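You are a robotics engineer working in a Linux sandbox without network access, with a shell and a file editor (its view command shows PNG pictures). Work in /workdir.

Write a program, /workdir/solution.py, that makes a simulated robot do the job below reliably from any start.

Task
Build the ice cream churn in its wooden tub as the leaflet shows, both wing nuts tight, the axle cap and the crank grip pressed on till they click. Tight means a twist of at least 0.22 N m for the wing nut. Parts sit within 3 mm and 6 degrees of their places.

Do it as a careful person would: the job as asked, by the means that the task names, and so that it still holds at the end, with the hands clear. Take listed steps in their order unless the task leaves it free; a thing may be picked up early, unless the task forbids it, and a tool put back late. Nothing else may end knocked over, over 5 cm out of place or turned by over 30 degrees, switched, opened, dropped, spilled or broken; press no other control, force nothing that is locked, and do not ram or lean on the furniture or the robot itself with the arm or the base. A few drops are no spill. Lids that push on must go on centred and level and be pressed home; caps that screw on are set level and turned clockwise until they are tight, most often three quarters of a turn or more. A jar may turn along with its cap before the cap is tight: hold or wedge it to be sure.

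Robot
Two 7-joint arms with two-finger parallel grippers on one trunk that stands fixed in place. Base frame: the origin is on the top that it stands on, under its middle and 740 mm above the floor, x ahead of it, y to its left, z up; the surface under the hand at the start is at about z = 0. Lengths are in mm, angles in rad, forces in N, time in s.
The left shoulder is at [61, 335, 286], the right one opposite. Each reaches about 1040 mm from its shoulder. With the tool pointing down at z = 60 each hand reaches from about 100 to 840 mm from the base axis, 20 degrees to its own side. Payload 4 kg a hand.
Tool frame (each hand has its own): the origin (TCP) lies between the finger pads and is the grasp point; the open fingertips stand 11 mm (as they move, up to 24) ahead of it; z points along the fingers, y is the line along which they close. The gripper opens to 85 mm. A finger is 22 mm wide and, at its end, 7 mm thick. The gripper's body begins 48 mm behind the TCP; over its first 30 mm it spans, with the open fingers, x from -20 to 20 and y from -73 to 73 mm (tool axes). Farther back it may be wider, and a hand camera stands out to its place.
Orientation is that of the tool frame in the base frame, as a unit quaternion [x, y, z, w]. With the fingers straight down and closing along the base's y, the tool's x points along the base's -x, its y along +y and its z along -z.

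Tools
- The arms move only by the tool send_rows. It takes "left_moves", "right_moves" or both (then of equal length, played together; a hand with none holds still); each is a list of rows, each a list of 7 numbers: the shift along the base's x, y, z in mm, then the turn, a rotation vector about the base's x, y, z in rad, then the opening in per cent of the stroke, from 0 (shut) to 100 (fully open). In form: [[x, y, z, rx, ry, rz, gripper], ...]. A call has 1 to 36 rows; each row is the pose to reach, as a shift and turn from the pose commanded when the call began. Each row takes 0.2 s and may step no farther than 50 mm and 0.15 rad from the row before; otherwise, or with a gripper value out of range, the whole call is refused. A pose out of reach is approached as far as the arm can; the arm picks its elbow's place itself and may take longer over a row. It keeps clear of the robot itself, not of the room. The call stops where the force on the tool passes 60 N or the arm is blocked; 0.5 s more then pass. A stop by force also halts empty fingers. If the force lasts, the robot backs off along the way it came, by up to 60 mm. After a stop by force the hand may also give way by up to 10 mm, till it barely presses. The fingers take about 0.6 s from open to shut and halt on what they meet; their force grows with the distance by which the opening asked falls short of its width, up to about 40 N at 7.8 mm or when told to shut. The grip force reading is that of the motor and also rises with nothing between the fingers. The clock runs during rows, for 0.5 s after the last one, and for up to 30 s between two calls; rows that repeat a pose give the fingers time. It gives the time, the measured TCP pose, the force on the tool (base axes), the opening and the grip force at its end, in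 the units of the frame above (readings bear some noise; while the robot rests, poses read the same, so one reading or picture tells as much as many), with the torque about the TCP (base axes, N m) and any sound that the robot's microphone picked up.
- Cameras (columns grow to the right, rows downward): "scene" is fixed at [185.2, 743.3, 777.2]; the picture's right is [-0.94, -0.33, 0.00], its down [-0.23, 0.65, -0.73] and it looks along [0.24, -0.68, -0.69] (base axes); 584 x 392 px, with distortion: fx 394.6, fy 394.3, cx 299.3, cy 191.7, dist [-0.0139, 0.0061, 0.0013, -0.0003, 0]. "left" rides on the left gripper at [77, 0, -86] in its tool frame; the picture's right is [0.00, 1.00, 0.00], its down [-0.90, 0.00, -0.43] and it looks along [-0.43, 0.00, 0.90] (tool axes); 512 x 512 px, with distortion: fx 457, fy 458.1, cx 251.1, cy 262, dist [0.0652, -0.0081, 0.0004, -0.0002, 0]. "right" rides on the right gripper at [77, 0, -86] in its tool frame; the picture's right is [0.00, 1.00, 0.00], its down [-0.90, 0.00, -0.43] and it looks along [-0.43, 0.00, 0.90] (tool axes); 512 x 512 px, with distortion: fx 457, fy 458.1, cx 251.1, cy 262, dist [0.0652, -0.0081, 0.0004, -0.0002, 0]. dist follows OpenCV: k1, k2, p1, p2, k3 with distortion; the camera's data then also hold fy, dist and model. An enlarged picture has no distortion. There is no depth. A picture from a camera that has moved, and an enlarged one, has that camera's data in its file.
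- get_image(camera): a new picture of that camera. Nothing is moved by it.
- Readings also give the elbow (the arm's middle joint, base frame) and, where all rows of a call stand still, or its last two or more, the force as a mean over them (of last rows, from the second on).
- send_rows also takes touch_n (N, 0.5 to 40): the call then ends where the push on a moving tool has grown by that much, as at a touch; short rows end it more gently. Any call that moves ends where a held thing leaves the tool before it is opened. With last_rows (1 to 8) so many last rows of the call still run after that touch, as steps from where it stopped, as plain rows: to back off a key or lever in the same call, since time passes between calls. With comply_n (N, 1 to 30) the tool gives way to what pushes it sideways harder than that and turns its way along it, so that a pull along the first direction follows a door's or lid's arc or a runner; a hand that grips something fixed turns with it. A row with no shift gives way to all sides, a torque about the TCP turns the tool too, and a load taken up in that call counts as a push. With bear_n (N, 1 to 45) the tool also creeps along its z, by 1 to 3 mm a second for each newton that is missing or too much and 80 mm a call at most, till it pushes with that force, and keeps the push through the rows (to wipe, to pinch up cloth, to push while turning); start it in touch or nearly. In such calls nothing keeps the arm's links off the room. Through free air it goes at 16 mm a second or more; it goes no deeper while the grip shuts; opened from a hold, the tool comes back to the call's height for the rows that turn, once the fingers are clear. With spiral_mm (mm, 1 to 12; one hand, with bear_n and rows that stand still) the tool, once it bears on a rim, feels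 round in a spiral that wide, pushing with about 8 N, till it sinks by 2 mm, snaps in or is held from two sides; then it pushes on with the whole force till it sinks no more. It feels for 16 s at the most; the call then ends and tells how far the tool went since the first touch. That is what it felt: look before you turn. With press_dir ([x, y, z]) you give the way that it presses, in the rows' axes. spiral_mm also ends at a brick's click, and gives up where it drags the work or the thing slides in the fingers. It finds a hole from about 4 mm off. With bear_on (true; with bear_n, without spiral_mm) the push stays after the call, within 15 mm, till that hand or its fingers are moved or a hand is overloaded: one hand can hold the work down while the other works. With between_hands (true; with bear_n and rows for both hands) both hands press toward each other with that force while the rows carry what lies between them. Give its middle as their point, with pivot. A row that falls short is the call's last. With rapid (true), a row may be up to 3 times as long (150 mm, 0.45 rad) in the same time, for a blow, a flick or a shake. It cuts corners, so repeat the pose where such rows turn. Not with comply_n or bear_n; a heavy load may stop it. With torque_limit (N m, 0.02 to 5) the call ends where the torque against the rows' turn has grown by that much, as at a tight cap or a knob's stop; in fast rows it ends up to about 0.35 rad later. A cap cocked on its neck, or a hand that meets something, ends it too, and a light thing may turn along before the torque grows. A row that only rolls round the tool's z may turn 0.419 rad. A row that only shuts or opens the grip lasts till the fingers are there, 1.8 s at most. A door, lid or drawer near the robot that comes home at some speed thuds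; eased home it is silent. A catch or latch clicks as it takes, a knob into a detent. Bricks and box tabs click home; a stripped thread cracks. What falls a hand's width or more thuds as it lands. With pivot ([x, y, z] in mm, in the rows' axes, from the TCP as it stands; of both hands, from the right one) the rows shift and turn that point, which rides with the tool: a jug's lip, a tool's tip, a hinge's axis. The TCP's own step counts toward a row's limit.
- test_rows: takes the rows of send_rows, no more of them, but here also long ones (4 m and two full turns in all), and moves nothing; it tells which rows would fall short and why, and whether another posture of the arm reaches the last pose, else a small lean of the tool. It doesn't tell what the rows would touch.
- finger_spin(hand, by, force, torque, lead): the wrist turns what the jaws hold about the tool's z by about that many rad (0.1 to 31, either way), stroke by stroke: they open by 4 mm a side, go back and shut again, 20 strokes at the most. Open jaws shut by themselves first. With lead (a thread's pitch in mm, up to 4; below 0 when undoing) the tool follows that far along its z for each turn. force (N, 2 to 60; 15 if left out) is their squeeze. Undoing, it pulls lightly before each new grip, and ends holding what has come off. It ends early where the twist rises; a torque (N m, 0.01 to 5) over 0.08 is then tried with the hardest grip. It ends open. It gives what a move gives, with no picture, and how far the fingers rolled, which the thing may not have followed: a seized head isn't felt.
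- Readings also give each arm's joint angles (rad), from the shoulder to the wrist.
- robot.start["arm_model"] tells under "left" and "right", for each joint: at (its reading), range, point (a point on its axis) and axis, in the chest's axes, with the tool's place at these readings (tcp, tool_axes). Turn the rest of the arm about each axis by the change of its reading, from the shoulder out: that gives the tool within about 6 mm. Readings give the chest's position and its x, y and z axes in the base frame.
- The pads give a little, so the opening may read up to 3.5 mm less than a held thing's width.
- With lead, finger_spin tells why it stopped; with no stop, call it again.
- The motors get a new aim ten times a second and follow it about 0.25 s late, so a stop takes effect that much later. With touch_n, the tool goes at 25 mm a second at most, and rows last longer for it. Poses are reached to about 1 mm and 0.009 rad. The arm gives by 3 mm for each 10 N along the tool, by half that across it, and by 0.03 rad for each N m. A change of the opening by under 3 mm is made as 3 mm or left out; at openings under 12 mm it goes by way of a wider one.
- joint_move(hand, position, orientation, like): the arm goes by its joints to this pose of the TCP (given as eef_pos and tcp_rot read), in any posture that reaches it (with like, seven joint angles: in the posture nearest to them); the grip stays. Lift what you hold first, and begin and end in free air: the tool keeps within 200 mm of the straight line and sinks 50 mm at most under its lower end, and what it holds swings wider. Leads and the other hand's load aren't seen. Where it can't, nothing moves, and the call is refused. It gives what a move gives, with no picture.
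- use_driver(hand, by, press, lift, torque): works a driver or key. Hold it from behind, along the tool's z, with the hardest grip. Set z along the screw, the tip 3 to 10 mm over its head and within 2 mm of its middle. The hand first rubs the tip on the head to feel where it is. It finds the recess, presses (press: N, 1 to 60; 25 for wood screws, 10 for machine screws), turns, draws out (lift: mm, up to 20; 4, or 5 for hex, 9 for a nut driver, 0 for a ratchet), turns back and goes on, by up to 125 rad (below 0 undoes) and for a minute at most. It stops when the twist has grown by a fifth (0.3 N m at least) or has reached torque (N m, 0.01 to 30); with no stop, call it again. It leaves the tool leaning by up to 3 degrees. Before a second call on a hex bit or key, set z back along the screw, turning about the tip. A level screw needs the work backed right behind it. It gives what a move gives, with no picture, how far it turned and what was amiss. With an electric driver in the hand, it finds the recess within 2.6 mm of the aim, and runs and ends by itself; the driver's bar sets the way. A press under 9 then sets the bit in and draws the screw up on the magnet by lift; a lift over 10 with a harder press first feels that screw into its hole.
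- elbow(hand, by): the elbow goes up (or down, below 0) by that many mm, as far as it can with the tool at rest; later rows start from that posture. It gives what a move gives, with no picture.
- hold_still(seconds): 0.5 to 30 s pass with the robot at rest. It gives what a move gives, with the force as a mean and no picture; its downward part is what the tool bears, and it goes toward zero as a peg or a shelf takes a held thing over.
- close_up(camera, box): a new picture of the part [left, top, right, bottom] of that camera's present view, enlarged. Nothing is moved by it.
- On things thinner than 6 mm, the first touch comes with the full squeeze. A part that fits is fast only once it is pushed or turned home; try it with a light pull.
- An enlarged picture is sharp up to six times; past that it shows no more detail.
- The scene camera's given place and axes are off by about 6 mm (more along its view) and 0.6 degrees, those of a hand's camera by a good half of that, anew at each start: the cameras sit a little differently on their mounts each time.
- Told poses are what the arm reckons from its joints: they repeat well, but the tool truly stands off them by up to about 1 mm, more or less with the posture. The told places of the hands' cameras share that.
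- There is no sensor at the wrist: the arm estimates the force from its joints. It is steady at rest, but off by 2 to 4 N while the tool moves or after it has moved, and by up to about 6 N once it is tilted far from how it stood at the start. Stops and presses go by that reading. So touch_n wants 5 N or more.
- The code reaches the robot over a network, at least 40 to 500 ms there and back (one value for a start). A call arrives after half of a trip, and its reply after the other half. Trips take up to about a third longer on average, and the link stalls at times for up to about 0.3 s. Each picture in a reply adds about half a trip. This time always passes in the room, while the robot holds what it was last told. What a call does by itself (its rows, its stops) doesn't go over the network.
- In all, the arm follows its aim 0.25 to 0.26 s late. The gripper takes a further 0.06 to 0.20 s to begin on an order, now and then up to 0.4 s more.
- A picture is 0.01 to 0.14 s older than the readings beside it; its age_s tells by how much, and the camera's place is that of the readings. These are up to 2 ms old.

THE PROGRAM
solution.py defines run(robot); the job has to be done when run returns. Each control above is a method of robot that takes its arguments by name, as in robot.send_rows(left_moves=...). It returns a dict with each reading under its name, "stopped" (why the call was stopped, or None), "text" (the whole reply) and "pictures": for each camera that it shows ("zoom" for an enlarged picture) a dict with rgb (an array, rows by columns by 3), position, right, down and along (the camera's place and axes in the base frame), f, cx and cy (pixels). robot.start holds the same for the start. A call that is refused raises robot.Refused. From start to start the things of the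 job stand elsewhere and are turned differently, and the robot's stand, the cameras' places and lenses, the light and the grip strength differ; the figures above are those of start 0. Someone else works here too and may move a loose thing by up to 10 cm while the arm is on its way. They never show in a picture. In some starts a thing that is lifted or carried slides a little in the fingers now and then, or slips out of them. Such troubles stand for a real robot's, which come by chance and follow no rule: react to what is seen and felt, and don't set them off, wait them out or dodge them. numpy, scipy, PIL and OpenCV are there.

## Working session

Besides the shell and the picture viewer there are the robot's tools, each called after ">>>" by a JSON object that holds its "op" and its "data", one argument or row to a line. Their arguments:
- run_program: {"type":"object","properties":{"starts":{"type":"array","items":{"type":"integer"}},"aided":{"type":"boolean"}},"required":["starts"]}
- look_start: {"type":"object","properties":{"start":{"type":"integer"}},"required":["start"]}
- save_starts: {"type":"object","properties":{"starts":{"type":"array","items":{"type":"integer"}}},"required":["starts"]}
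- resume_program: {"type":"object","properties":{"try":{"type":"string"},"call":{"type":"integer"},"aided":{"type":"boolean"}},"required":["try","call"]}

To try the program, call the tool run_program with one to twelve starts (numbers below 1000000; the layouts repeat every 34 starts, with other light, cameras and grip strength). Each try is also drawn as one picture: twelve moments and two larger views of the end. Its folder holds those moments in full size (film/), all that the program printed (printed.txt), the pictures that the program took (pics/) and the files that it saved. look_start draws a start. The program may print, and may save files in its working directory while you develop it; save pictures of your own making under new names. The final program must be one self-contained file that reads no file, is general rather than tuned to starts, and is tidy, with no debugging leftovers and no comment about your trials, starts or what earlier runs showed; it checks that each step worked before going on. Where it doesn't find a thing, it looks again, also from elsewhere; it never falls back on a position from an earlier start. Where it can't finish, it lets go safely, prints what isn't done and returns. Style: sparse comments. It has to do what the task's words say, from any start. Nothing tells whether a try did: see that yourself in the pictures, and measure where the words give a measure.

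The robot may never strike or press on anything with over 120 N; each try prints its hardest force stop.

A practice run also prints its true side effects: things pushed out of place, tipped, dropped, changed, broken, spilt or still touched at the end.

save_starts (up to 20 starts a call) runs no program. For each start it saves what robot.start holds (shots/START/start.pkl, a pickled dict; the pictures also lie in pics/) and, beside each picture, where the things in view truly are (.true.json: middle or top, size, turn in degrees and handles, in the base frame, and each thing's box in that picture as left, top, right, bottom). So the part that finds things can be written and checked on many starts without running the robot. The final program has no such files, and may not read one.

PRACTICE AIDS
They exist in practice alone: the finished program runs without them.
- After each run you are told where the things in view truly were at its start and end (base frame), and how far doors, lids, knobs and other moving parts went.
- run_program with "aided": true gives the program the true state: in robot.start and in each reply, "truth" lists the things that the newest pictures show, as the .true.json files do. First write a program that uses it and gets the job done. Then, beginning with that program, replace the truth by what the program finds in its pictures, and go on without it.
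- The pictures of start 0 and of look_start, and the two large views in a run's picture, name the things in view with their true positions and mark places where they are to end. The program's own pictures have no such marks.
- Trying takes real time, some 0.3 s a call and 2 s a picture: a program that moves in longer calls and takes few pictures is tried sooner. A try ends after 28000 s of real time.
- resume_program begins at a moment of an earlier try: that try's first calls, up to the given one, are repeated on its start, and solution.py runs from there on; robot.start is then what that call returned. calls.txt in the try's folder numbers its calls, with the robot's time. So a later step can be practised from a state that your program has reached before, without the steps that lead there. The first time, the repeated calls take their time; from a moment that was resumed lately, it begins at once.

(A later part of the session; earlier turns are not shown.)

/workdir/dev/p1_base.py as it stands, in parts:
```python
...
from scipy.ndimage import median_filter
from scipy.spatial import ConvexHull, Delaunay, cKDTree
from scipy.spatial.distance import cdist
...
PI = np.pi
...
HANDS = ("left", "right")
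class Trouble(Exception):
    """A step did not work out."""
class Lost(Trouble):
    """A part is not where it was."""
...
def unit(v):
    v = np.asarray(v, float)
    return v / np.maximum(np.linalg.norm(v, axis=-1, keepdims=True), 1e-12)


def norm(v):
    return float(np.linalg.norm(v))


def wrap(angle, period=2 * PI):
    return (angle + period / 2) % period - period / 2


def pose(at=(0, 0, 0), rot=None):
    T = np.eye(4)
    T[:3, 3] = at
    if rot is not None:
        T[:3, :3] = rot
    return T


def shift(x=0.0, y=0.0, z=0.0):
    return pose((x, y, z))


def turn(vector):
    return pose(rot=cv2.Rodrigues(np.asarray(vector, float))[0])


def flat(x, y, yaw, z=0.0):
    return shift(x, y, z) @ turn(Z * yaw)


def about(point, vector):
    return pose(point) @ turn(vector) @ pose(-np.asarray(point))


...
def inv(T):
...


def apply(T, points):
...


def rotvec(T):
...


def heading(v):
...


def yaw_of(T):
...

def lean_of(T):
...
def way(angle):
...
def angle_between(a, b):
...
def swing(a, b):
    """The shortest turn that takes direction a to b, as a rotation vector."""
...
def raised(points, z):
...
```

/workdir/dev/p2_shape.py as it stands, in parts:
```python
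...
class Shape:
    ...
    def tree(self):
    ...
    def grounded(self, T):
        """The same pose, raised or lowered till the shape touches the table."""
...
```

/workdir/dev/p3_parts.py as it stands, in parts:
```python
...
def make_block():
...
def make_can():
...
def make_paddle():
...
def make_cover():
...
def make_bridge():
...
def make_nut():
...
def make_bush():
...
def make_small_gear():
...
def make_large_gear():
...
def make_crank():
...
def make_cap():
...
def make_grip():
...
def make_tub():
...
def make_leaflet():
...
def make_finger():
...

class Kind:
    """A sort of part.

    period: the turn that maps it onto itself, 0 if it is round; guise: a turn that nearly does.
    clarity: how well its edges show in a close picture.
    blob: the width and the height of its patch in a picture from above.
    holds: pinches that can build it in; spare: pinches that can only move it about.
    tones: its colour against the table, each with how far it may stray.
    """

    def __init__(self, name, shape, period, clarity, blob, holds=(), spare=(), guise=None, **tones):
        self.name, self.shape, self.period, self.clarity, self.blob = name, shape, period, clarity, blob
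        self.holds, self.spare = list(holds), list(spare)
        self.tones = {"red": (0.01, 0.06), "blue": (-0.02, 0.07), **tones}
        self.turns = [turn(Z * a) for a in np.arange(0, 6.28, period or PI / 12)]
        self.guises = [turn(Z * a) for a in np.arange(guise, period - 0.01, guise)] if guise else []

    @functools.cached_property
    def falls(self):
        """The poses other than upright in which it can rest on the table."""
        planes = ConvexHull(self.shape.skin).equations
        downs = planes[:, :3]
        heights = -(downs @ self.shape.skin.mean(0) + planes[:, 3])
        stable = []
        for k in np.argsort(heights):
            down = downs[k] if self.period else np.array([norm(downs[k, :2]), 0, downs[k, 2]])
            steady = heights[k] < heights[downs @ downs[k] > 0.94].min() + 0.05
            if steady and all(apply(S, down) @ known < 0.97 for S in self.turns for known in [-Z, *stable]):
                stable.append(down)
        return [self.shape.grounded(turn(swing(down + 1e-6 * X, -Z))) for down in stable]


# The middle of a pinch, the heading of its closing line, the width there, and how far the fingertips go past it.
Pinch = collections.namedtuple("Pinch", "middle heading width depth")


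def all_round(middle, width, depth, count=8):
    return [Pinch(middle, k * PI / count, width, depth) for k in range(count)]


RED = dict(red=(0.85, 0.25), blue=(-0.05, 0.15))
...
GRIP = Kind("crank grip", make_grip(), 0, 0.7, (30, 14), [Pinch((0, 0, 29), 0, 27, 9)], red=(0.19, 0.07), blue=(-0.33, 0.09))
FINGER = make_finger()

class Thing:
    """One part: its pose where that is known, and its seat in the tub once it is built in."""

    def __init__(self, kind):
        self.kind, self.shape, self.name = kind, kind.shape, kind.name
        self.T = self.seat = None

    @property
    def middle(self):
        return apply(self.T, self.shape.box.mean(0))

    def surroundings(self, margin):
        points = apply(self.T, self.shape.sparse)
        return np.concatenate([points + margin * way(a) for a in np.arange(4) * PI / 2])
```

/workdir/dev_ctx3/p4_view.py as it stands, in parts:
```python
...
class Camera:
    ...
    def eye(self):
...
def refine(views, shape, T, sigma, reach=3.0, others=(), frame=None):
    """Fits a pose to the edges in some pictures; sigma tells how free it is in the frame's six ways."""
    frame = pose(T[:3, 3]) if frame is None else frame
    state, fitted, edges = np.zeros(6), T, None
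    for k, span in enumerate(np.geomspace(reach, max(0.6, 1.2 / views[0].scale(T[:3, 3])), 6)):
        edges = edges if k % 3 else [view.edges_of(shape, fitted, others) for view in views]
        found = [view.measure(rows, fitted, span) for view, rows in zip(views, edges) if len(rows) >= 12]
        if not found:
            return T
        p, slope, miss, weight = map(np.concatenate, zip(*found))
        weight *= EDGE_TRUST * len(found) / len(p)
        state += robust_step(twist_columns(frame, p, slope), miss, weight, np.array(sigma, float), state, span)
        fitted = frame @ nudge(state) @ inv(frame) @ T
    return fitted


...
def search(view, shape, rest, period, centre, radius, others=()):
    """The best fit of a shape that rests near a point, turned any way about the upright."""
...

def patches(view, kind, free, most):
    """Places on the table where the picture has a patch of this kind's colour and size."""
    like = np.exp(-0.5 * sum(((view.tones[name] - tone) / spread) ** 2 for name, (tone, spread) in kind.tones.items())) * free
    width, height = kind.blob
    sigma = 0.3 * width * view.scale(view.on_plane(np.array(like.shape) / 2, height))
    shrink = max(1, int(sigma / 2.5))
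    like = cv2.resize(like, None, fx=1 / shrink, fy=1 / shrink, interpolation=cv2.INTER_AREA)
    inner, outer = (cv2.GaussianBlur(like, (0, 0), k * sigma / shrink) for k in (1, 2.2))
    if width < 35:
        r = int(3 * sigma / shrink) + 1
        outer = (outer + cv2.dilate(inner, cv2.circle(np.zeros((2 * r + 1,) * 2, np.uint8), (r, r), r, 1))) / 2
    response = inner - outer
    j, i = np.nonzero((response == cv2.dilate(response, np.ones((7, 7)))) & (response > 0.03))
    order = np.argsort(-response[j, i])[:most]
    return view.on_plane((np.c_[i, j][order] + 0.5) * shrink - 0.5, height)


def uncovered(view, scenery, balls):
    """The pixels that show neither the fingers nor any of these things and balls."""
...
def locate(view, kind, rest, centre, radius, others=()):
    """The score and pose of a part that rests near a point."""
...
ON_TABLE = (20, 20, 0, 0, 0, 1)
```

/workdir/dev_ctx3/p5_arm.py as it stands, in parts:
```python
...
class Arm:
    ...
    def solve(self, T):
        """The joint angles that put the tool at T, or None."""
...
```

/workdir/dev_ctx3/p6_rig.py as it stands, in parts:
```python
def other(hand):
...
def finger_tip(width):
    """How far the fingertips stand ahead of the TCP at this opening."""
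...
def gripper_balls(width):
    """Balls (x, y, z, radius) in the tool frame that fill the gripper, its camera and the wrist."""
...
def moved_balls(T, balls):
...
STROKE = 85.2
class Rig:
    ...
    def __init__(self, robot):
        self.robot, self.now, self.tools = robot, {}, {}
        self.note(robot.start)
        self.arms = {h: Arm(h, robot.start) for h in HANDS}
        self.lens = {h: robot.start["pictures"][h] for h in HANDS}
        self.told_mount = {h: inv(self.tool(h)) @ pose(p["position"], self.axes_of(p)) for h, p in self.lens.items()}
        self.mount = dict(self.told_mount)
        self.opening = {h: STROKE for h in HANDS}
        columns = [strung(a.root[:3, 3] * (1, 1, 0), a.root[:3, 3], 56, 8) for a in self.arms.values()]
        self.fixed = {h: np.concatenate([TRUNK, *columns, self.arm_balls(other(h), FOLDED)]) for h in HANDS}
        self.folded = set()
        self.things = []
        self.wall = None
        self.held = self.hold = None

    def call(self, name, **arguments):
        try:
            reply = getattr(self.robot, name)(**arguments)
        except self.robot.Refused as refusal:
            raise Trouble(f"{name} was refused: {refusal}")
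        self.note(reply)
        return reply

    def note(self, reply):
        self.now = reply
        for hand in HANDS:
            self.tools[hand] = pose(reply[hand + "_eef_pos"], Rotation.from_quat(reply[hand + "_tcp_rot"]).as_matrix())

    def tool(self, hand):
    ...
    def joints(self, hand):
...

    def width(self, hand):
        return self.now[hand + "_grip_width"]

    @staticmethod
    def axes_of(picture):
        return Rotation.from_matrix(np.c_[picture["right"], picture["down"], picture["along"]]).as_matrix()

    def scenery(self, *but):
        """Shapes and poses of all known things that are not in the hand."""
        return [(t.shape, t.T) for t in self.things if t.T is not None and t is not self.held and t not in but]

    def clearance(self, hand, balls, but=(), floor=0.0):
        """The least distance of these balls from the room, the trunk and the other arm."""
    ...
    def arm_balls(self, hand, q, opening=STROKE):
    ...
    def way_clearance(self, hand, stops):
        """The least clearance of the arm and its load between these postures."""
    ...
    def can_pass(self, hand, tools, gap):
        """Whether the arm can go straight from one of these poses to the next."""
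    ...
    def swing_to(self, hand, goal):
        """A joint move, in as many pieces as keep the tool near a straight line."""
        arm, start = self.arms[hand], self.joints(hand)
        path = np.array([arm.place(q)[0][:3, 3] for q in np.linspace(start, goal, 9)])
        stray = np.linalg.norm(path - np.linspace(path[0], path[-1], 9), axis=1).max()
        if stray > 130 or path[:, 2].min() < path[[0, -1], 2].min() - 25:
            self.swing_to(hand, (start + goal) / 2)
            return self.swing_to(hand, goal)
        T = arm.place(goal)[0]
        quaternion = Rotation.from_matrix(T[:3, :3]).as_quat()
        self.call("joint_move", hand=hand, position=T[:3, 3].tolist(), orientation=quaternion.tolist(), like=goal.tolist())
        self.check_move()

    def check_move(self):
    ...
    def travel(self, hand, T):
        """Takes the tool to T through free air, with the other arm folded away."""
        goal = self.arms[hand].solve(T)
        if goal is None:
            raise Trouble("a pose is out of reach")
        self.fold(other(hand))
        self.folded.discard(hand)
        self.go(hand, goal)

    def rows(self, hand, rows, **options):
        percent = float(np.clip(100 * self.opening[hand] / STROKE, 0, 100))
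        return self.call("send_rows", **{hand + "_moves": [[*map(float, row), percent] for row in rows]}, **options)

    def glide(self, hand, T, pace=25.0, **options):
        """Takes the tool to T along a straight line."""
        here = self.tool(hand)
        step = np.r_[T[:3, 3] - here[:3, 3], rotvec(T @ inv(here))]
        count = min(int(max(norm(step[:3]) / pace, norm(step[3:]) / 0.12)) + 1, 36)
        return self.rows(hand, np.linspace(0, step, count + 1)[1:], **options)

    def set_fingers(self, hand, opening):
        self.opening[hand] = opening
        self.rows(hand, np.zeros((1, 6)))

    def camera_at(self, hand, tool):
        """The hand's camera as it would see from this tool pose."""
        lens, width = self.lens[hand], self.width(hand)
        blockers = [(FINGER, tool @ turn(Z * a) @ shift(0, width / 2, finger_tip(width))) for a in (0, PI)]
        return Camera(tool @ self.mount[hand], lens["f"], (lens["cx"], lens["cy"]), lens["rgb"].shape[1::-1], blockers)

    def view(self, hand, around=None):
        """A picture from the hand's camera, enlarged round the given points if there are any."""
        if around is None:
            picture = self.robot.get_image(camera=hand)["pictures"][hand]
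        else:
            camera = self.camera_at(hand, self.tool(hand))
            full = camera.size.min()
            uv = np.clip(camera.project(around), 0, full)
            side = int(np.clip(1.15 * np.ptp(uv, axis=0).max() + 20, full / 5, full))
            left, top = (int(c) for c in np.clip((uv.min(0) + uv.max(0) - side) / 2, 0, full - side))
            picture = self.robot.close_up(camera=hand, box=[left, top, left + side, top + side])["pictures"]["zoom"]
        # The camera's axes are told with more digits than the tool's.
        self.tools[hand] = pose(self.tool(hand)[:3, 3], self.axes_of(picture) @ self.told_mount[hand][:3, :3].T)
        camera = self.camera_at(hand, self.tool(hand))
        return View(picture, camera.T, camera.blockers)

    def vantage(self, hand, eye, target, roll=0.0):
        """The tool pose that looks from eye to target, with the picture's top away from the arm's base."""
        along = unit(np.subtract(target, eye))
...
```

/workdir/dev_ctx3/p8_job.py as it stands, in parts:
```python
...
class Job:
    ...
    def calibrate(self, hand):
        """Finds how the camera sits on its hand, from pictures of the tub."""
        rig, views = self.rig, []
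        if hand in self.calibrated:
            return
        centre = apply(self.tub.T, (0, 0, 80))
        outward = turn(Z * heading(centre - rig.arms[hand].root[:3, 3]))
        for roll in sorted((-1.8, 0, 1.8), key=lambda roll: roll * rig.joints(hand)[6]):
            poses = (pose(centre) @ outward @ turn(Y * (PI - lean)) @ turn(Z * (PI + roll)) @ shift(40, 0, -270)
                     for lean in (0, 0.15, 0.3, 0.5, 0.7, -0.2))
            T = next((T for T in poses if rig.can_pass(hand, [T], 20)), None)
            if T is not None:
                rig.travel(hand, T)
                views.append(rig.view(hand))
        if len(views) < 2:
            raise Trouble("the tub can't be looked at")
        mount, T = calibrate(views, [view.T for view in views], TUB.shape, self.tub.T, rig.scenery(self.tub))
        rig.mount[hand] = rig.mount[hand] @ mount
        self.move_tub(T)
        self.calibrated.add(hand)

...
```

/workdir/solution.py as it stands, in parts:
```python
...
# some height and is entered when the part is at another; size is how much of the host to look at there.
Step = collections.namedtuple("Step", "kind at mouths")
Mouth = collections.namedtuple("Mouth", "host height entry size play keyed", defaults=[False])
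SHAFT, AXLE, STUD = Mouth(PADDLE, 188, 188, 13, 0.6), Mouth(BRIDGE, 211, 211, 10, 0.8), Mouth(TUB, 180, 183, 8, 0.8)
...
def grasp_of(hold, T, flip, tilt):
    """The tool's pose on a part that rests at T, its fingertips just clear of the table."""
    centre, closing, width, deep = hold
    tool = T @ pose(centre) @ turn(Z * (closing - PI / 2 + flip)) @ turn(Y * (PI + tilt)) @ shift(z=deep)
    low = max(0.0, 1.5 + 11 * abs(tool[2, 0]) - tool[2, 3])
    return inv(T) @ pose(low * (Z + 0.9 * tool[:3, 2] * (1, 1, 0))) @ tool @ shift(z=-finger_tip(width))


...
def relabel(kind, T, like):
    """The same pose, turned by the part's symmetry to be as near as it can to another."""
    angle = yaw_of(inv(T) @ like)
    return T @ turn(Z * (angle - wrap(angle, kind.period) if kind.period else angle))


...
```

```bash
cd /workdir && python3 - <<'E'
def sub(path, old, new, count=1):
    s=open(path).read(); assert old in s,(path,old); open(path,'w').write(s.replace(old,new,count))
sub('dev/p1_base.py','ConvexHull, ','')
s=open('dev/p3_parts.py').read()
a=s.index('class Kind:'); b=s.index('FINGER = make_finger()')
s=s[:a]+'''class Kind:
    """A sort of part.

    period: the turn that maps it onto itself, 0 if it is round; guise: a turn that nearly does.
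    clarity: how well its edges show in a close picture.
    blob: the width and the height of its patch in a picture from above.
    tones: its colour against the table, each with how far it may stray.
    holds: pinches that can build it in; spare: pinches that can only move it about.
    falls: its directions that can point down when it rests other than upright.
    """

    def __init__(self, name, shape, period, clarity, blob, tones, holds=(), spare=(), falls=(), guise=None):
        self.name, self.shape, self.period, self.clarity, self.blob = name, shape, period, clarity, blob
        self.tones = {"red": (0.01, 0.06), "blue": (-0.02, 0.07), **tones}
        self.holds, self.spare = list(holds), list(spare)
        self.rests = [np.eye(4)] + [shape.grounded(turn(swing(down + 1e-6 * X, -Z))) for down in falls]
        self.turns = [turn(Z * a) for a in np.arange(0, 6.28, period or PI / 12)]
        self.guises = [turn(Z * a) for a in np.arange(guise, period - 0.01, guise)] if guise else []


# The middle of a pinch, the heading of its closing line, the width there, and how far the fingertips go past it.
Pinch = collections.namedtuple("Pinch", "middle heading width depth")


def all_round(middle, width, depth, count=8):
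    return [Pinch(middle, k * PI / count, width, depth) for k in range(count)]


RED = dict(red=(0.85, 0.25), blue=(-0.05, 0.15))
STEEL = dict(busy=(1, 0.4))
TUB = Kind("tub", make_tub(), PI, 0.75, (170, 70), dict(bright=(-0.6, 0.5), red=(0.19, 0.08), blue=(-0.23, 0.1)))
LEAFLET = Kind("leaflet", make_leaflet(), 2 * PI, 0.85, (300, 130), {})
BLOCK = Kind("freezer block", make_block(), PI, 0.75, (45, 85), dict(red=(-0.5, 0.2), blue=(0.3, 0.13)),
             holds=[Pinch((0, 0, 116), PI / 2, 22, 9), Pinch((0, 0, 116), 0, 48, 9)],
             spare=[Pinch((0, 0, 85), PI / 2, 22, 9), Pinch((0, 0, 85), 0, 48, 9)], falls=[Y, X])
CAN = Kind("cream can", make_can(), 0, 0.58, (90, 110), dict(bright=(-0.8, 0.45)),
           holds=[Pinch((44.6, 0, 116), 0, 4, 12)], falls=[X])
PADDLE = Kind("paddle", make_paddle(), PI, 0.5, (70, 60), STEEL, holds=all_round((0, 0, 148), 10, 13, 4),
              spare=all_round((0, 0, 125), 10, 9), guise=PI / 2,
              falls=[(0.39, 0.9, 0.2), (0.39, -0.9, 0.2), (0.7, 0.7, 0), (0.7, -0.7, 0)])
COVER = Kind("cover", make_cover(), 0, 0.6, (95, 9), dict(bright=(0.03, 0.25), red=(-0.1, 0.04), blue=(0.03, 0.04)),
             holds=[Pinch((0, 0, 16), 0, 28, 5.2)], falls=[Z])
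BRIDGE = Kind("bridge", make_bridge(), 2 * PI, 0.82, (130, 10), RED, holds=[Pinch((0, 0, 5), PI / 2, 34, 3.0)],
              spare=all_round((48, 0, 38), 10, 12), falls=[(0.04, 0.94, 0.35), (0.04, -0.94, 0.35)], guise=PI)
NUT = Kind("wing nut", make_nut(), PI, 0.37, (22, 9), STEEL, holds=[Pinch((0, 0, 6), PI / 2 - 0.3, 16, 3.5)],
           spare=[Pinch((0, 0, 6), PI / 2 + 0.3, 16, 3.5), Pinch((0, 0, 15), 0, 38, 9)], falls=[(0, 0.77, 0.64), Y, Z])
BUSH = Kind("bush", make_bush(), 0, 0.75, (25, 15), dict(red=(0.22, 0.12), blue=(-0.7, 0.3)),
            holds=[Pinch((0, 0, 14), 0, 25, 2.5)], falls=[Z, (0.9, 0, -0.43)])
SMALL_GEAR = Kind("small gear", make_small_gear(), PI / 2, 0.55, (38, 9), dict(red=(0.21, 0.1), blue=(-0.9, 0.3)),
                  holds=[Pinch((0, 0, 5), k * PI / 12, 40, 3.3) for k in (1, 3, 5)], guise=PI / 6)
LARGE_GEAR = Kind("large gear", make_large_gear(), PI / 2, 0.55, (60, 11),
                  dict(bright=(0.35, 0.4), blue=(-0.08, 0.12), busy=(1, 0.5)), holds=[Pinch((0, 0, 18), 0, 18, 2.8)],
                  spare=all_round((0, 0, 5), 64, 3.3, 5), falls=[Z, (0.46, 0, 0.89)], guise=PI / 10)
CRANK = Kind("crank", make_crank(), 2 * PI, 0.82, (55, 8), RED, holds=[Pinch((0, 0, 4), PI / 2, 36, 2.4)],
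             spare=all_round((62, 0, 21), 8, 9), falls=[(0.12, 0.95, 0.28), (0.12, -0.95, 0.28), (-0.27, 0, 0.96)])
CAP = Kind("axle cap", make_cap(), 0, 0.7, (22, 12), dict(bright=(-0.95, 0.3)),
           holds=[Pinch((0, 0, 9), 0, 22, 5)], falls=[Z, X])
GRIP = Kind("crank grip", make_grip(), 0, 0.7, (30, 14), dict(red=(0.19, 0.07), blue=(-0.33, 0.09)),
            holds=[Pinch((0, 0, 29), 0, 27, 9)], falls=[(0.99, 0, -0.1)])
'''+s[b:]
open('dev/p3_parts.py','w').write(s)

sub('dev/p4_view.py','''def patches(view, kind, free, most):
    """Places on the table where the picture has a patch of this kind's colour and size."""''','''def patches(view, kind, free, most, height):
    """Places at this height where the picture has a patch of this kind's colour and size."""''')
sub('dev/p4_view.py','    width, height = kind.blob\n','    width = kind.blob[0]\n')

# ---- rig
p='dev/p6_rig.py'
sub(p,'''        self.held = self.hold = None

''','''        self.aimed = {h: self.tool(h)[:3, 3] for h in HANDS}
        self.hand, self.heard = HANDS[0], ""
        self.held = self.hold = self.squeezed = None

''')
sub(p,'''        self.note(reply)
        return reply
''','''        self.note(reply)
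        self.heard += str(reply.get("heard") or "")
        if self.held and (self.width(self.hand) < 0.45 * self.squeezed or "left the tool" in (reply["stopped"] or "")):
            part, self.held = self.held, None
            part.T = self.tool(self.hand) @ self.hold
            raise Lost(f"the {part.name} left the fingers")
        return reply
''')
sub(p,'''        self.call("joint_move",''','''        self.aimed[hand] = T[:3, 3]
        self.call("joint_move",''')
sub(p,'''        self.folded.discard(hand)
''','''        self.folded.discard(hand)
        self.hand = hand
''')
s=open(p).read()
a=s.index('    def rows(self'); b=s.index('    def camera_at')
s=s[:a]+'''    def rows(self, hand, rows, **options):
        """Plays rows of shifts and turns, and keeps count of the commanded position."""
        percent = float(np.clip(100 * self.opening[hand] / STROKE, 0, 100))
        origin, step = self.aimed[hand], np.array(rows[-1][:3], float)
        self.call("send_rows", **{hand + "_moves": [[*map(float, row), percent] for row in rows]}, **options)
        if self.now["stopped"]:
            step = unit(step) * (unit(step) @ (self.tool(hand)[:3, 3] - origin))
        self.aimed[hand] = origin + step

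    def glide(self, hand, T, pace=25.0, **options):
        """Takes the tool to T along a straight line; of the arm's present miss, half is taken to last."""
        here = self.tool(hand)
        origin = here[:3, 3] + np.clip((self.aimed[hand] - here[:3, 3]) / 2, -1.2, 1.2)
        step = np.r_[T[:3, 3] - origin, rotvec(T @ inv(here))]
        count = min(int(max(norm(step[:3]) / pace, norm(step[3:]) / 0.12)) + 1, 36)
        self.rows(hand, np.linspace(0, step, count + 1)[1:], **options)

    def roll(self, hand, angle, pace, rise=0.0, **options):
        """Turns the tool about the upright."""
        self.rows(hand, np.linspace(0, (0, 0, rise, 0, 0, angle), int(abs(angle) / pace) + 2)[1:], **options)

    def set_fingers(self, hand, opening):
        self.opening[hand] = opening
        self.rows(hand, np.zeros((1, 6)))

    def lift_clear(self, hand):
        """Raises the hand and its load straight up, till they are clear of all things."""
        start, goal = self.tool(hand), None
        for rise in (30, 50, 80, 110, 140, 170, 200):
            q = self.arms[hand].solve(shift(z=rise) @ start)
            if q is None and goal is not None:
                break
            goal = shift(z=rise if q is not None else 15) @ start
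            if q is None or self.way_clearance(hand, [q]) > 9:
                break
        self.glide(hand, goal, pace=10, touch_n=20)
        self.check_move()

'''+s[b:]
s=s.replace('''    def width(self, hand):
        return self.now[hand + "_grip_width"]
''','''    def width(self, hand):
        return self.now[hand + "_grip_width"]

    def push(self, hand):
        return self.now[hand + "_wrist_force"][2]

    def twist(self, hand):
        return self.now[hand + "_ft_torque"][2]
''')
s=s.replace('''    def scenery(self, *but):''','''    @property
    def load(self):
        """The pose of the held part."""
        return self.tool(self.hand) @ self.hold

    def scenery(self, *but):''')
s=s.replace('part.T = self.tool(self.hand) @ self.hold','part.T = self.load')
open(p,'w').write(s)
E
cat > dev/p7_plan.py <<'E'

# ---------------------------------------------------------------- planning

# A part goes down to its seat in the tub through one or two mouths. A mouth belongs to a host, lies at
# some height and is entered when the part is at another; size is how much of the host to look at there.
Step = collections.namedtuple("Step", "kind at mouths")
Mouth = collections.namedtuple("Mouth", "host height entry size play keyed", defaults=[False])
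SHAFT, AXLE, STUD = Mouth(PADDLE, 188, 188, 13, 0.6), Mouth(BRIDGE, 211, 211, 10, 0.8), Mouth(TUB, 180, 183, 8, 0.8)
POCKET, TEETH = Mouth(TUB, 75, 75, 0, 1.5), Mouth(BRIDGE, 188, 188, 0, 0)
STEPS = (
    Step(BLOCK, (0, 66, 12), [POCKET]),
    Step(BLOCK, (0, -66, 12), [POCKET]),
    Step(CAN, (0, 0, 12), [Mouth(TUB, 22, 22, 0, 1.2)]),
    Step(PADDLE, (0, 0, 16.5), [Mouth(CAN, 140, 140, 50, 3), Mouth(CAN, 22, 23, 0, 1.0)]),
    Step(COVER, (0, 0, 134), [SHAFT._replace(entry=182, play=1.2), Mouth(CAN, 140, 140, 50, 1.0)]),
    Step(BRIDGE, (0, 0, 160), [Mouth(TUB, 188, 188, 0, 2), Mouth(TUB, 180, 180, 0, 0.8)]),
    Step(NUT, (112, 0, 170), [STUD]),
    Step(NUT, (-112, 0, 170), [STUD]),
    Step(BUSH, (0, 0, 160), [SHAFT, Mouth(BRIDGE, 170, 170, 10, 0.7)]),
    Step(SMALL_GEAR, (0, 0, 178), [SHAFT._replace(keyed=True)]),
    Step(LARGE_GEAR, (48, 0, 178), [AXLE, TEETH]),
    Step(CRANK, (48, 0, 192), [AXLE._replace(size=0), Mouth(LARGE_GEAR, 200, 200, 16, 0.7, True)]),
    Step(CAP, (48, 0, 200), [AXLE]),
    Step(GRIP, (110, 0, 200), [Mouth(CRANK, 222, 222, 10, 0.7)]),
)
Plan = collections.namedtuple("Plan", "cost hand width grasp start goals")
WIDE, LOOSE = 16, 8
SLIGHT_TILTS = (0, 0.06, 0.15)
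ALL_TILTS = (0, 0.15, 0.35, 0.6, 0.8, 1.0, 1.3, 1.55)


def grasp_of(pinch, T, flip, tilt):
    """The tool's pose on a part that rests at T, its fingertips just clear of the table."""
    tool = T @ pose(pinch.middle) @ turn(Z * (pinch.heading - PI / 2 + flip)) @ turn(Y * (PI + tilt)) @ shift(z=pinch.depth)
    low = max(0.0, 1.5 + 11 * abs(tool[2, 0]) - tool[2, 3])
    return inv(T) @ pose(low * (Z + 0.9 * tool[:3, 2] * (1, 1, 0))) @ tool @ shift(z=-finger_tip(pinch.width))


def relabel(kind, T, like):
    """The same pose, turned by the part's symmetry to be as near as it can to another."""
    angle = yaw_of(inv(T) @ like)
    return T @ turn(Z * (angle - wrap(angle, kind.period) if kind.period else angle))


class Planner:
    """Chooses hands, grasps and, for parts that can't go straight to their seats, stops on the table."""

    def __init__(self, rig):
        self.rig = rig
        self.ground = None
        self.shunned = []

    def stance(self, hand, part, tool, opening, back, rise):
        """How awkward it is to stand at a tool pose and to come to it, and the joint angles there."""
        rig, arm = self.rig, self.rig.arms[hand]
        if abs(tool[2, 1]) > 0.12 or tool[2, 2] > -0.42:
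            return None
        q = arm.solve(tool)
        nearby = [] if q is None else [arm.solve(tool @ shift(z=-back)), arm.solve(shift(z=rise) @ tool)]
        if q is None or any(p is None or abs(p - q).max() > 1.2 for p in nearby):
            return None
        balls = np.concatenate([rig.arm_balls(hand, q, opening), rig.arm_balls(hand, nearby[0], opening)])
        gap = rig.clearance(hand, balls, but=[part], floor=-60)
        if gap < 1.5 or (balls[:, 2] - balls[:, 3])[balls[:, 3] > 9].min() < 4:
            return None
        strain = np.maximum(0.6 - np.minimum(q - arm.low, arm.high - q), 0).sum()
        failures = sum(abs(T - tool)[:3, :3].max() < 0.3 and norm((T - tool)[:3, 3]) < 10 for T in self.shunned)
        return 3 * strain + 0.3 * max(0, 12 - gap) + 2 * angle_between(tool[:3, 2], -Z) + 4 * failures, q

    def best(self, part, T, goals, rise, tilts, pinches, hands=HANDS):
        """The best hand and grasp to take a part from pose T to one of these poses."""
        plans = []
        for tilt in tilts if goals else ():
            for hand, (rank, pinch), flip, side in itertools.product(hands, enumerate(pinches), (0, PI), {tilt, -tilt}):
                starts = [(T @ S, grasp_of(pinch, T @ S, flip, side)) for S in part.kind.turns]
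                starts = [(S, grasp, self.stance(hand, part, S @ grasp, pinch.width + WIDE, 45, 30)) for S, grasp in starts]
                starts = [start for start in starts if start[2]]
                if not starts:
                    continue
                grasp = starts[0][1]
                balls = moved_balls(grasp, gripper_balls(round(pinch.width + WIDE)))
                if (part.shape.tree.query(balls[:, :3])[0] - balls[:, 3]).min() < 0.5:
                    continue
                ends = [(G, self.stance(hand, part, G @ grasp, pinch.width + LOOSE, 24, rise)) for G in goals]
                ends = [end for end in ends if end[1]]
                for (start, _, (first, p)), (goal, (second, q)) in itertools.product(starts, ends):
                    cost = first + second + 0.3 * min(rank, 2) + 0.3 * abs(p - q).max() + 1.5 * (hand != self.rig.hand)
                    plans.append(Plan(cost, hand, pinch.width, grasp, start, [goal, *goals]))
            if plans:
                return min(plans, key=lambda plan: plan.cost)
        return None

    def spots(self, part):
        """Open places among those where things have stood, the handiest first."""
        rig, extent = self.rig, min(np.linalg.norm(part.shape.skin[:, :2], axis=1).max(), 50)
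        grid = np.mgrid[tuple(map(slice, self.ground.min_bound, self.ground.max_bound, (30, 30)))].reshape(2, -1).T
        rated = []
        for spot in grid[self.ground.find_simplex(grid) >= 0]:
            balls = np.array([[*spot, 20, extent + 10], [*spot, 120, 50]])
            room = rig.clearance(rig.hand, balls, but=[part], floor=-200)
            reach = sum(max(0, abs(norm(spot - arm.root[:2, 3]) - 470) - 110) for arm in rig.arms.values())
            if room > 0:
                rated.append((0.15 * reach - room, *spot))
        spots = []
        for _, *spot in sorted(rated):
            if all(norm(np.subtract(spot, known)) > 100 for known in spots):
                spots.append(spot)
        return spots[:7]

    def placings(self, part, spot, rest, period):
        """Poses in which a part can rest at a spot, clear of other things."""
        poses = [flat(*spot, yaw) @ rest for yaw in np.arange(0, period - 0.01, PI / 6)] or [flat(*spot, 0) @ rest]
        skins = [raised(apply(T, part.shape.sparse), 0) for T in poses]
        return [T for T, skin in zip(poses, skins) if self.rig.clearance(self.rig.hand, skin, [part], -200) > 12]

    def screwing_hands(self):
        """The elbow swings wide while the wrist rolls, so a hand near the wall must not do that."""
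        return [h for h in HANDS if -apply(inv(self.rig.wall), self.rig.arms[h].root[:3, 3])[1] > 480]

    def to_seat(self, part, T, step, tub):
        if lean_of(T) > 0.1:
            return None
        seats = [tub @ pose(step.at) @ S for S in part.kind.turns]
        rise = step.mouths[0].entry - step.at[2] + 12
        if part.kind is NUT:
            return self.best(part, T, seats, rise, (0,), NUT.holds, self.screwing_hands())
        return self.best(part, T, seats, rise, SLIGHT_TILTS, part.kind.holds)

    def to_stop(self, part, step, tub):
        """A move to a place from which the part can go to its seat, or else can be stood up."""
        kind, spots = part.kind, self.spots(part)
        standing = [self.placings(part, spot, np.eye(4), kind.period) for spot in spots]
        for poses in standing:
            goals = [T @ S for T in poses if self.to_seat(part, T, step, tub) for S in kind.turns]
            plan = self.best(part, part.T, goals, 30, ALL_TILTS, kind.holds + kind.spare)
            if plan:
                return plan
        for spot, poses in zip(spots, standing):
            goals = [T @ S for T in poses for S in kind.turns]
            lying = self.placings(part, spot, pose(-part.middle * (1, 1, 0)) @ part.T, 2 * PI)
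            lying = [T @ S for T in lying if self.best(part, T, goals, 30, (0.8,), kind.holds) for S in kind.turns]
            plan = self.best(part, part.T, lying, 30, ALL_TILTS[::-1], kind.holds + kind.spare)
            if plan:
                return plan
        raise Trouble(f"the {part.name} can't be taken from where it is")
E
cat > dev/p8_scout.py <<'E'

# ---------------------------------------------------------------- finding things

FRONT = np.array([400.0, 0, 0])
NEAR_FIELDS = [(-250, 170), (-250, -140), (250, -140), (250, 170)]
FAR_FIELDS = [(0, -220), (-400, 0), (0, 220), (400, 0), (-420, 280), (-420, -280), (420, -280), (420, 280), (0, 0)]
BY_SIZE = (BRIDGE, CRANK, BLOCK, CAN, COVER, SMALL_GEAR, BUSH, GRIP, LARGE_GEAR, CAP, PADDLE, NUT)


class Scout:
    """Finds the tub and the parts with the hands' cameras."""

    def __init__(self, rig):
        self.rig = rig
        self.tub, self.leaflet = Thing(TUB), Thing(LEAFLET)
        self.parts = [Thing(step.kind) for step in STEPS]
        self.tub.seat = np.eye(4)
        self.calibrated = set()
        rig.things = [self.tub, self.leaflet, *self.parts]

    def look_down(self, target, height, roll=0.0):
        """Takes a camera to where it sees the target from above, and tells whether it could."""
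        rig = self.rig
        hands = [rig.hand] if rig.held else [rig.hand, other(rig.hand)]
        options = sorted(itertools.product((0, 0.15, 0.35, 0.55, 0.75), hands), key=lambda o: o[0] + 0.3 * (o[1] != rig.hand))
        for back, hand in options:
            for aim in (FRONT, rig.arms[hand].root[:3, 3]):
                T = rig.vantage(hand, target + height * (Z + back * way(heading(aim - target))), target, roll)
                if rig.can_pass(hand, [T], 20):
                    rig.travel(hand, T)
                    return True
        return False

    def find_tub(self):
        rig = self.rig
        for aside in (0, -150, 150):
            rig.travel(rig.hand, rig.vantage(rig.hand, FRONT + (0, 20, 700), FRONT + aside * Y))
            view = rig.view(rig.hand)
            free = uncovered(view, [], rig.fixed[rig.hand])
            found = [locate(view, TUB, np.eye(4), centre, 45) for centre in patches(view, TUB, free, 4, TUB.blob[1])]
            score, T = max(found, key=lambda f: f[0], default=(0, None))
            if score > 0.7 * TUB.clarity:
                self.tub.T = T
                return
        raise Trouble("the tub is not to be seen")

    def find_leaflet(self):
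        """The leaflet stands behind the tub, before the wall; that tells the tub's back from its front."""
        rig = self.rig
        sides = sorted((self.tub.T, self.tub.T @ turn(Z * PI)), key=lambda T: -T[0, 1])
        for roll, T in itertools.product((0, 0.6), sides):
            look = rig.vantage(rig.hand, FRONT + (0, 20, 650), apply(T, (0, 390, 130)), roll)
            if rig.can_pass(rig.hand, [look], 20):
                rig.travel(rig.hand, look)
                rest = turn(Z * (yaw_of(T) - 0.35))
                score, found = search(rig.view(rig.hand), LEAFLET.shape, rest, 0.7, apply(T, (0, 385, 0)), 130)
                if score > 0.7 * LEAFLET.clarity:
                    self.tub.T, self.leaflet.T, rig.wall = T, found, T @ shift(y=500)
                    return
        raise Trouble("the leaflet is not to be seen")

    def move_churn(self, change):
        for thing in self.rig.things:
            if thing.seat is not None:
                thing.T = change @ thing.T

    def calibrate(self, hand):
        """Finds how the camera sits on its hand, from pictures of the tub."""
        rig, views = self.rig, []
        if hand in self.calibrated:
            return
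        centre = apply(self.tub.T, (0, 0, 80))
        outward = turn(Z * heading(centre - rig.arms[hand].root[:3, 3]))
        for roll in sorted((-1.8, 0, 1.8), key=lambda roll: roll * rig.joints(hand)[6]):
            poses = (pose(centre) @ outward @ turn(Y * (PI - lean)) @ turn(Z * (PI + roll)) @ shift(40, 0, -270)
                     for lean in (0, 0.15, 0.3, 0.5, 0.7, -0.2))
            T = next((T for T in poses if rig.can_pass(hand, [T], 20)), None)
            if T is not None:
                rig.travel(hand, T)
                views.append(rig.view(hand))
        if len(views) < 2:
            raise Trouble("the tub can't be looked at")
        mount, T = calibrate(views, [view.T for view in views], TUB.shape, self.tub.T, rig.scenery(self.tub))
        rig.mount[hand] = rig.mount[hand] @ mount
        self.move_churn(T @ inv(self.tub.T))
        self.calibrated.add(hand)

    def measure_tub(self):
        """Finds the tub again from above, after it may have moved."""
        rig, tub = self.rig, self.tub
        for roll in (0, 1.2, -1.2):
            if self.look_down(apply(tub.T, (0, 0, 100)), 360, roll):
                view = rig.view(rig.hand)
                load = [(rig.held.shape, rig.load)] if rig.held else []
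                T = refine([view], TUB.shape, tub.T, ON_TABLE, 5.0, load + rig.scenery(tub))
                score = view.score(TUB.shape, T, load + rig.scenery(tub))
                if score < 0.7 * TUB.clarity:
                    score, T = search(view, TUB.shape, np.eye(4), PI, tub.T[:3, 3], 110, load)
                if score > 0.6 * TUB.clarity:
                    return self.move_churn(relabel(TUB, T, tub.T) @ inv(tub.T))
        raise Trouble("the tub is not to be seen")

    def confirm(self, part, T):
        """The score and pose of a part in an enlarged picture."""
        rig, kind = self.rig, part.kind
        points = apply(T, kind.shape.sparse)
        view = rig.view(rig.hand, np.r_[points - 8, points + 8])
        score, T = locate(view, kind, T, points.mean(0), 5, rig.scenery())
        apart = rig.clearance(rig.hand, raised(apply(T, kind.shape.sparse), 0), floor=-200)
        return score * (apart > 0.5), T

    def scan(self, parts, fallen):
        """Looks for these parts in the present view; fallen ones may rest in any way."""
        rig = self.rig
        view = rig.view(rig.hand)
        for part in sorted(parts, key=lambda part: BY_SIZE.index(part.kind)):
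            kind, others, found = part.kind, rig.scenery(), []
            free = uncovered(view, others, rig.fixed[rig.hand])
            for rest in kind.rests if fallen or kind is GRIP else kind.rests[:1]:
                height = min(kind.blob[1], 0.7 * apply(rest, kind.shape.sparse)[:, 2].max())
                for centre in patches(view, kind, free, 8 if kind is NUT else 3, height):
                    found.append(locate(view, kind, rest, centre, 4 + 0.15 * np.ptp(kind.shape.box, axis=0).max(), others))
            found = sorted((f for f in found if f[0] > 0.45 * kind.clarity), key=lambda f: -f[0])
            score, T = max((self.confirm(part, T) for _, T in found[:4]), key=lambda f: f[0], default=(0, None))
            if score > 0.7 * kind.clarity:
                part.T = T

    def find(self, parts, near=None):
        """Looks for parts till all are found: round a point if one is given, then over the whole table."""
        fields = [] if near is None else [(near * (1, 1, 0), 380, roll, True) for roll in (0, 1.5)]
        fields += [(apply(self.tub.T, (*at, 0)), 560, 0, near is not None) for at in NEAR_FIELDS]
        fields += [(apply(self.tub.T, (*at, 0)), 450, 0.8, True) for at in FAR_FIELDS + NEAR_FIELDS]
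        for part in parts:
            part.T = None
        for target, height, roll, fallen in fields:
            if self.look_down(target, height, roll):
                self.scan([part for part in parts if part.T is None], fallen)
            if all(part.T is not None for part in parts):
                return
        raise Trouble("not found: " + ", ".join(part.name for part in parts if part.T is None))

    def survey(self):
        self.find_tub()
        self.find_leaflet()
        self.calibrate(self.rig.hand)
        self.find(self.parts)
E
git init -q 2>/dev/null; rm dev/p8_job.py; ls dev/p*
```

```text
dev/p1_base.py
dev/p2_shape.py
dev/p3_parts.py
dev/p4_view.py
dev/p5_arm.py
dev/p6_rig.py
dev/p7_plan.py
dev/p8_scout.py
dev/pr.sh
```

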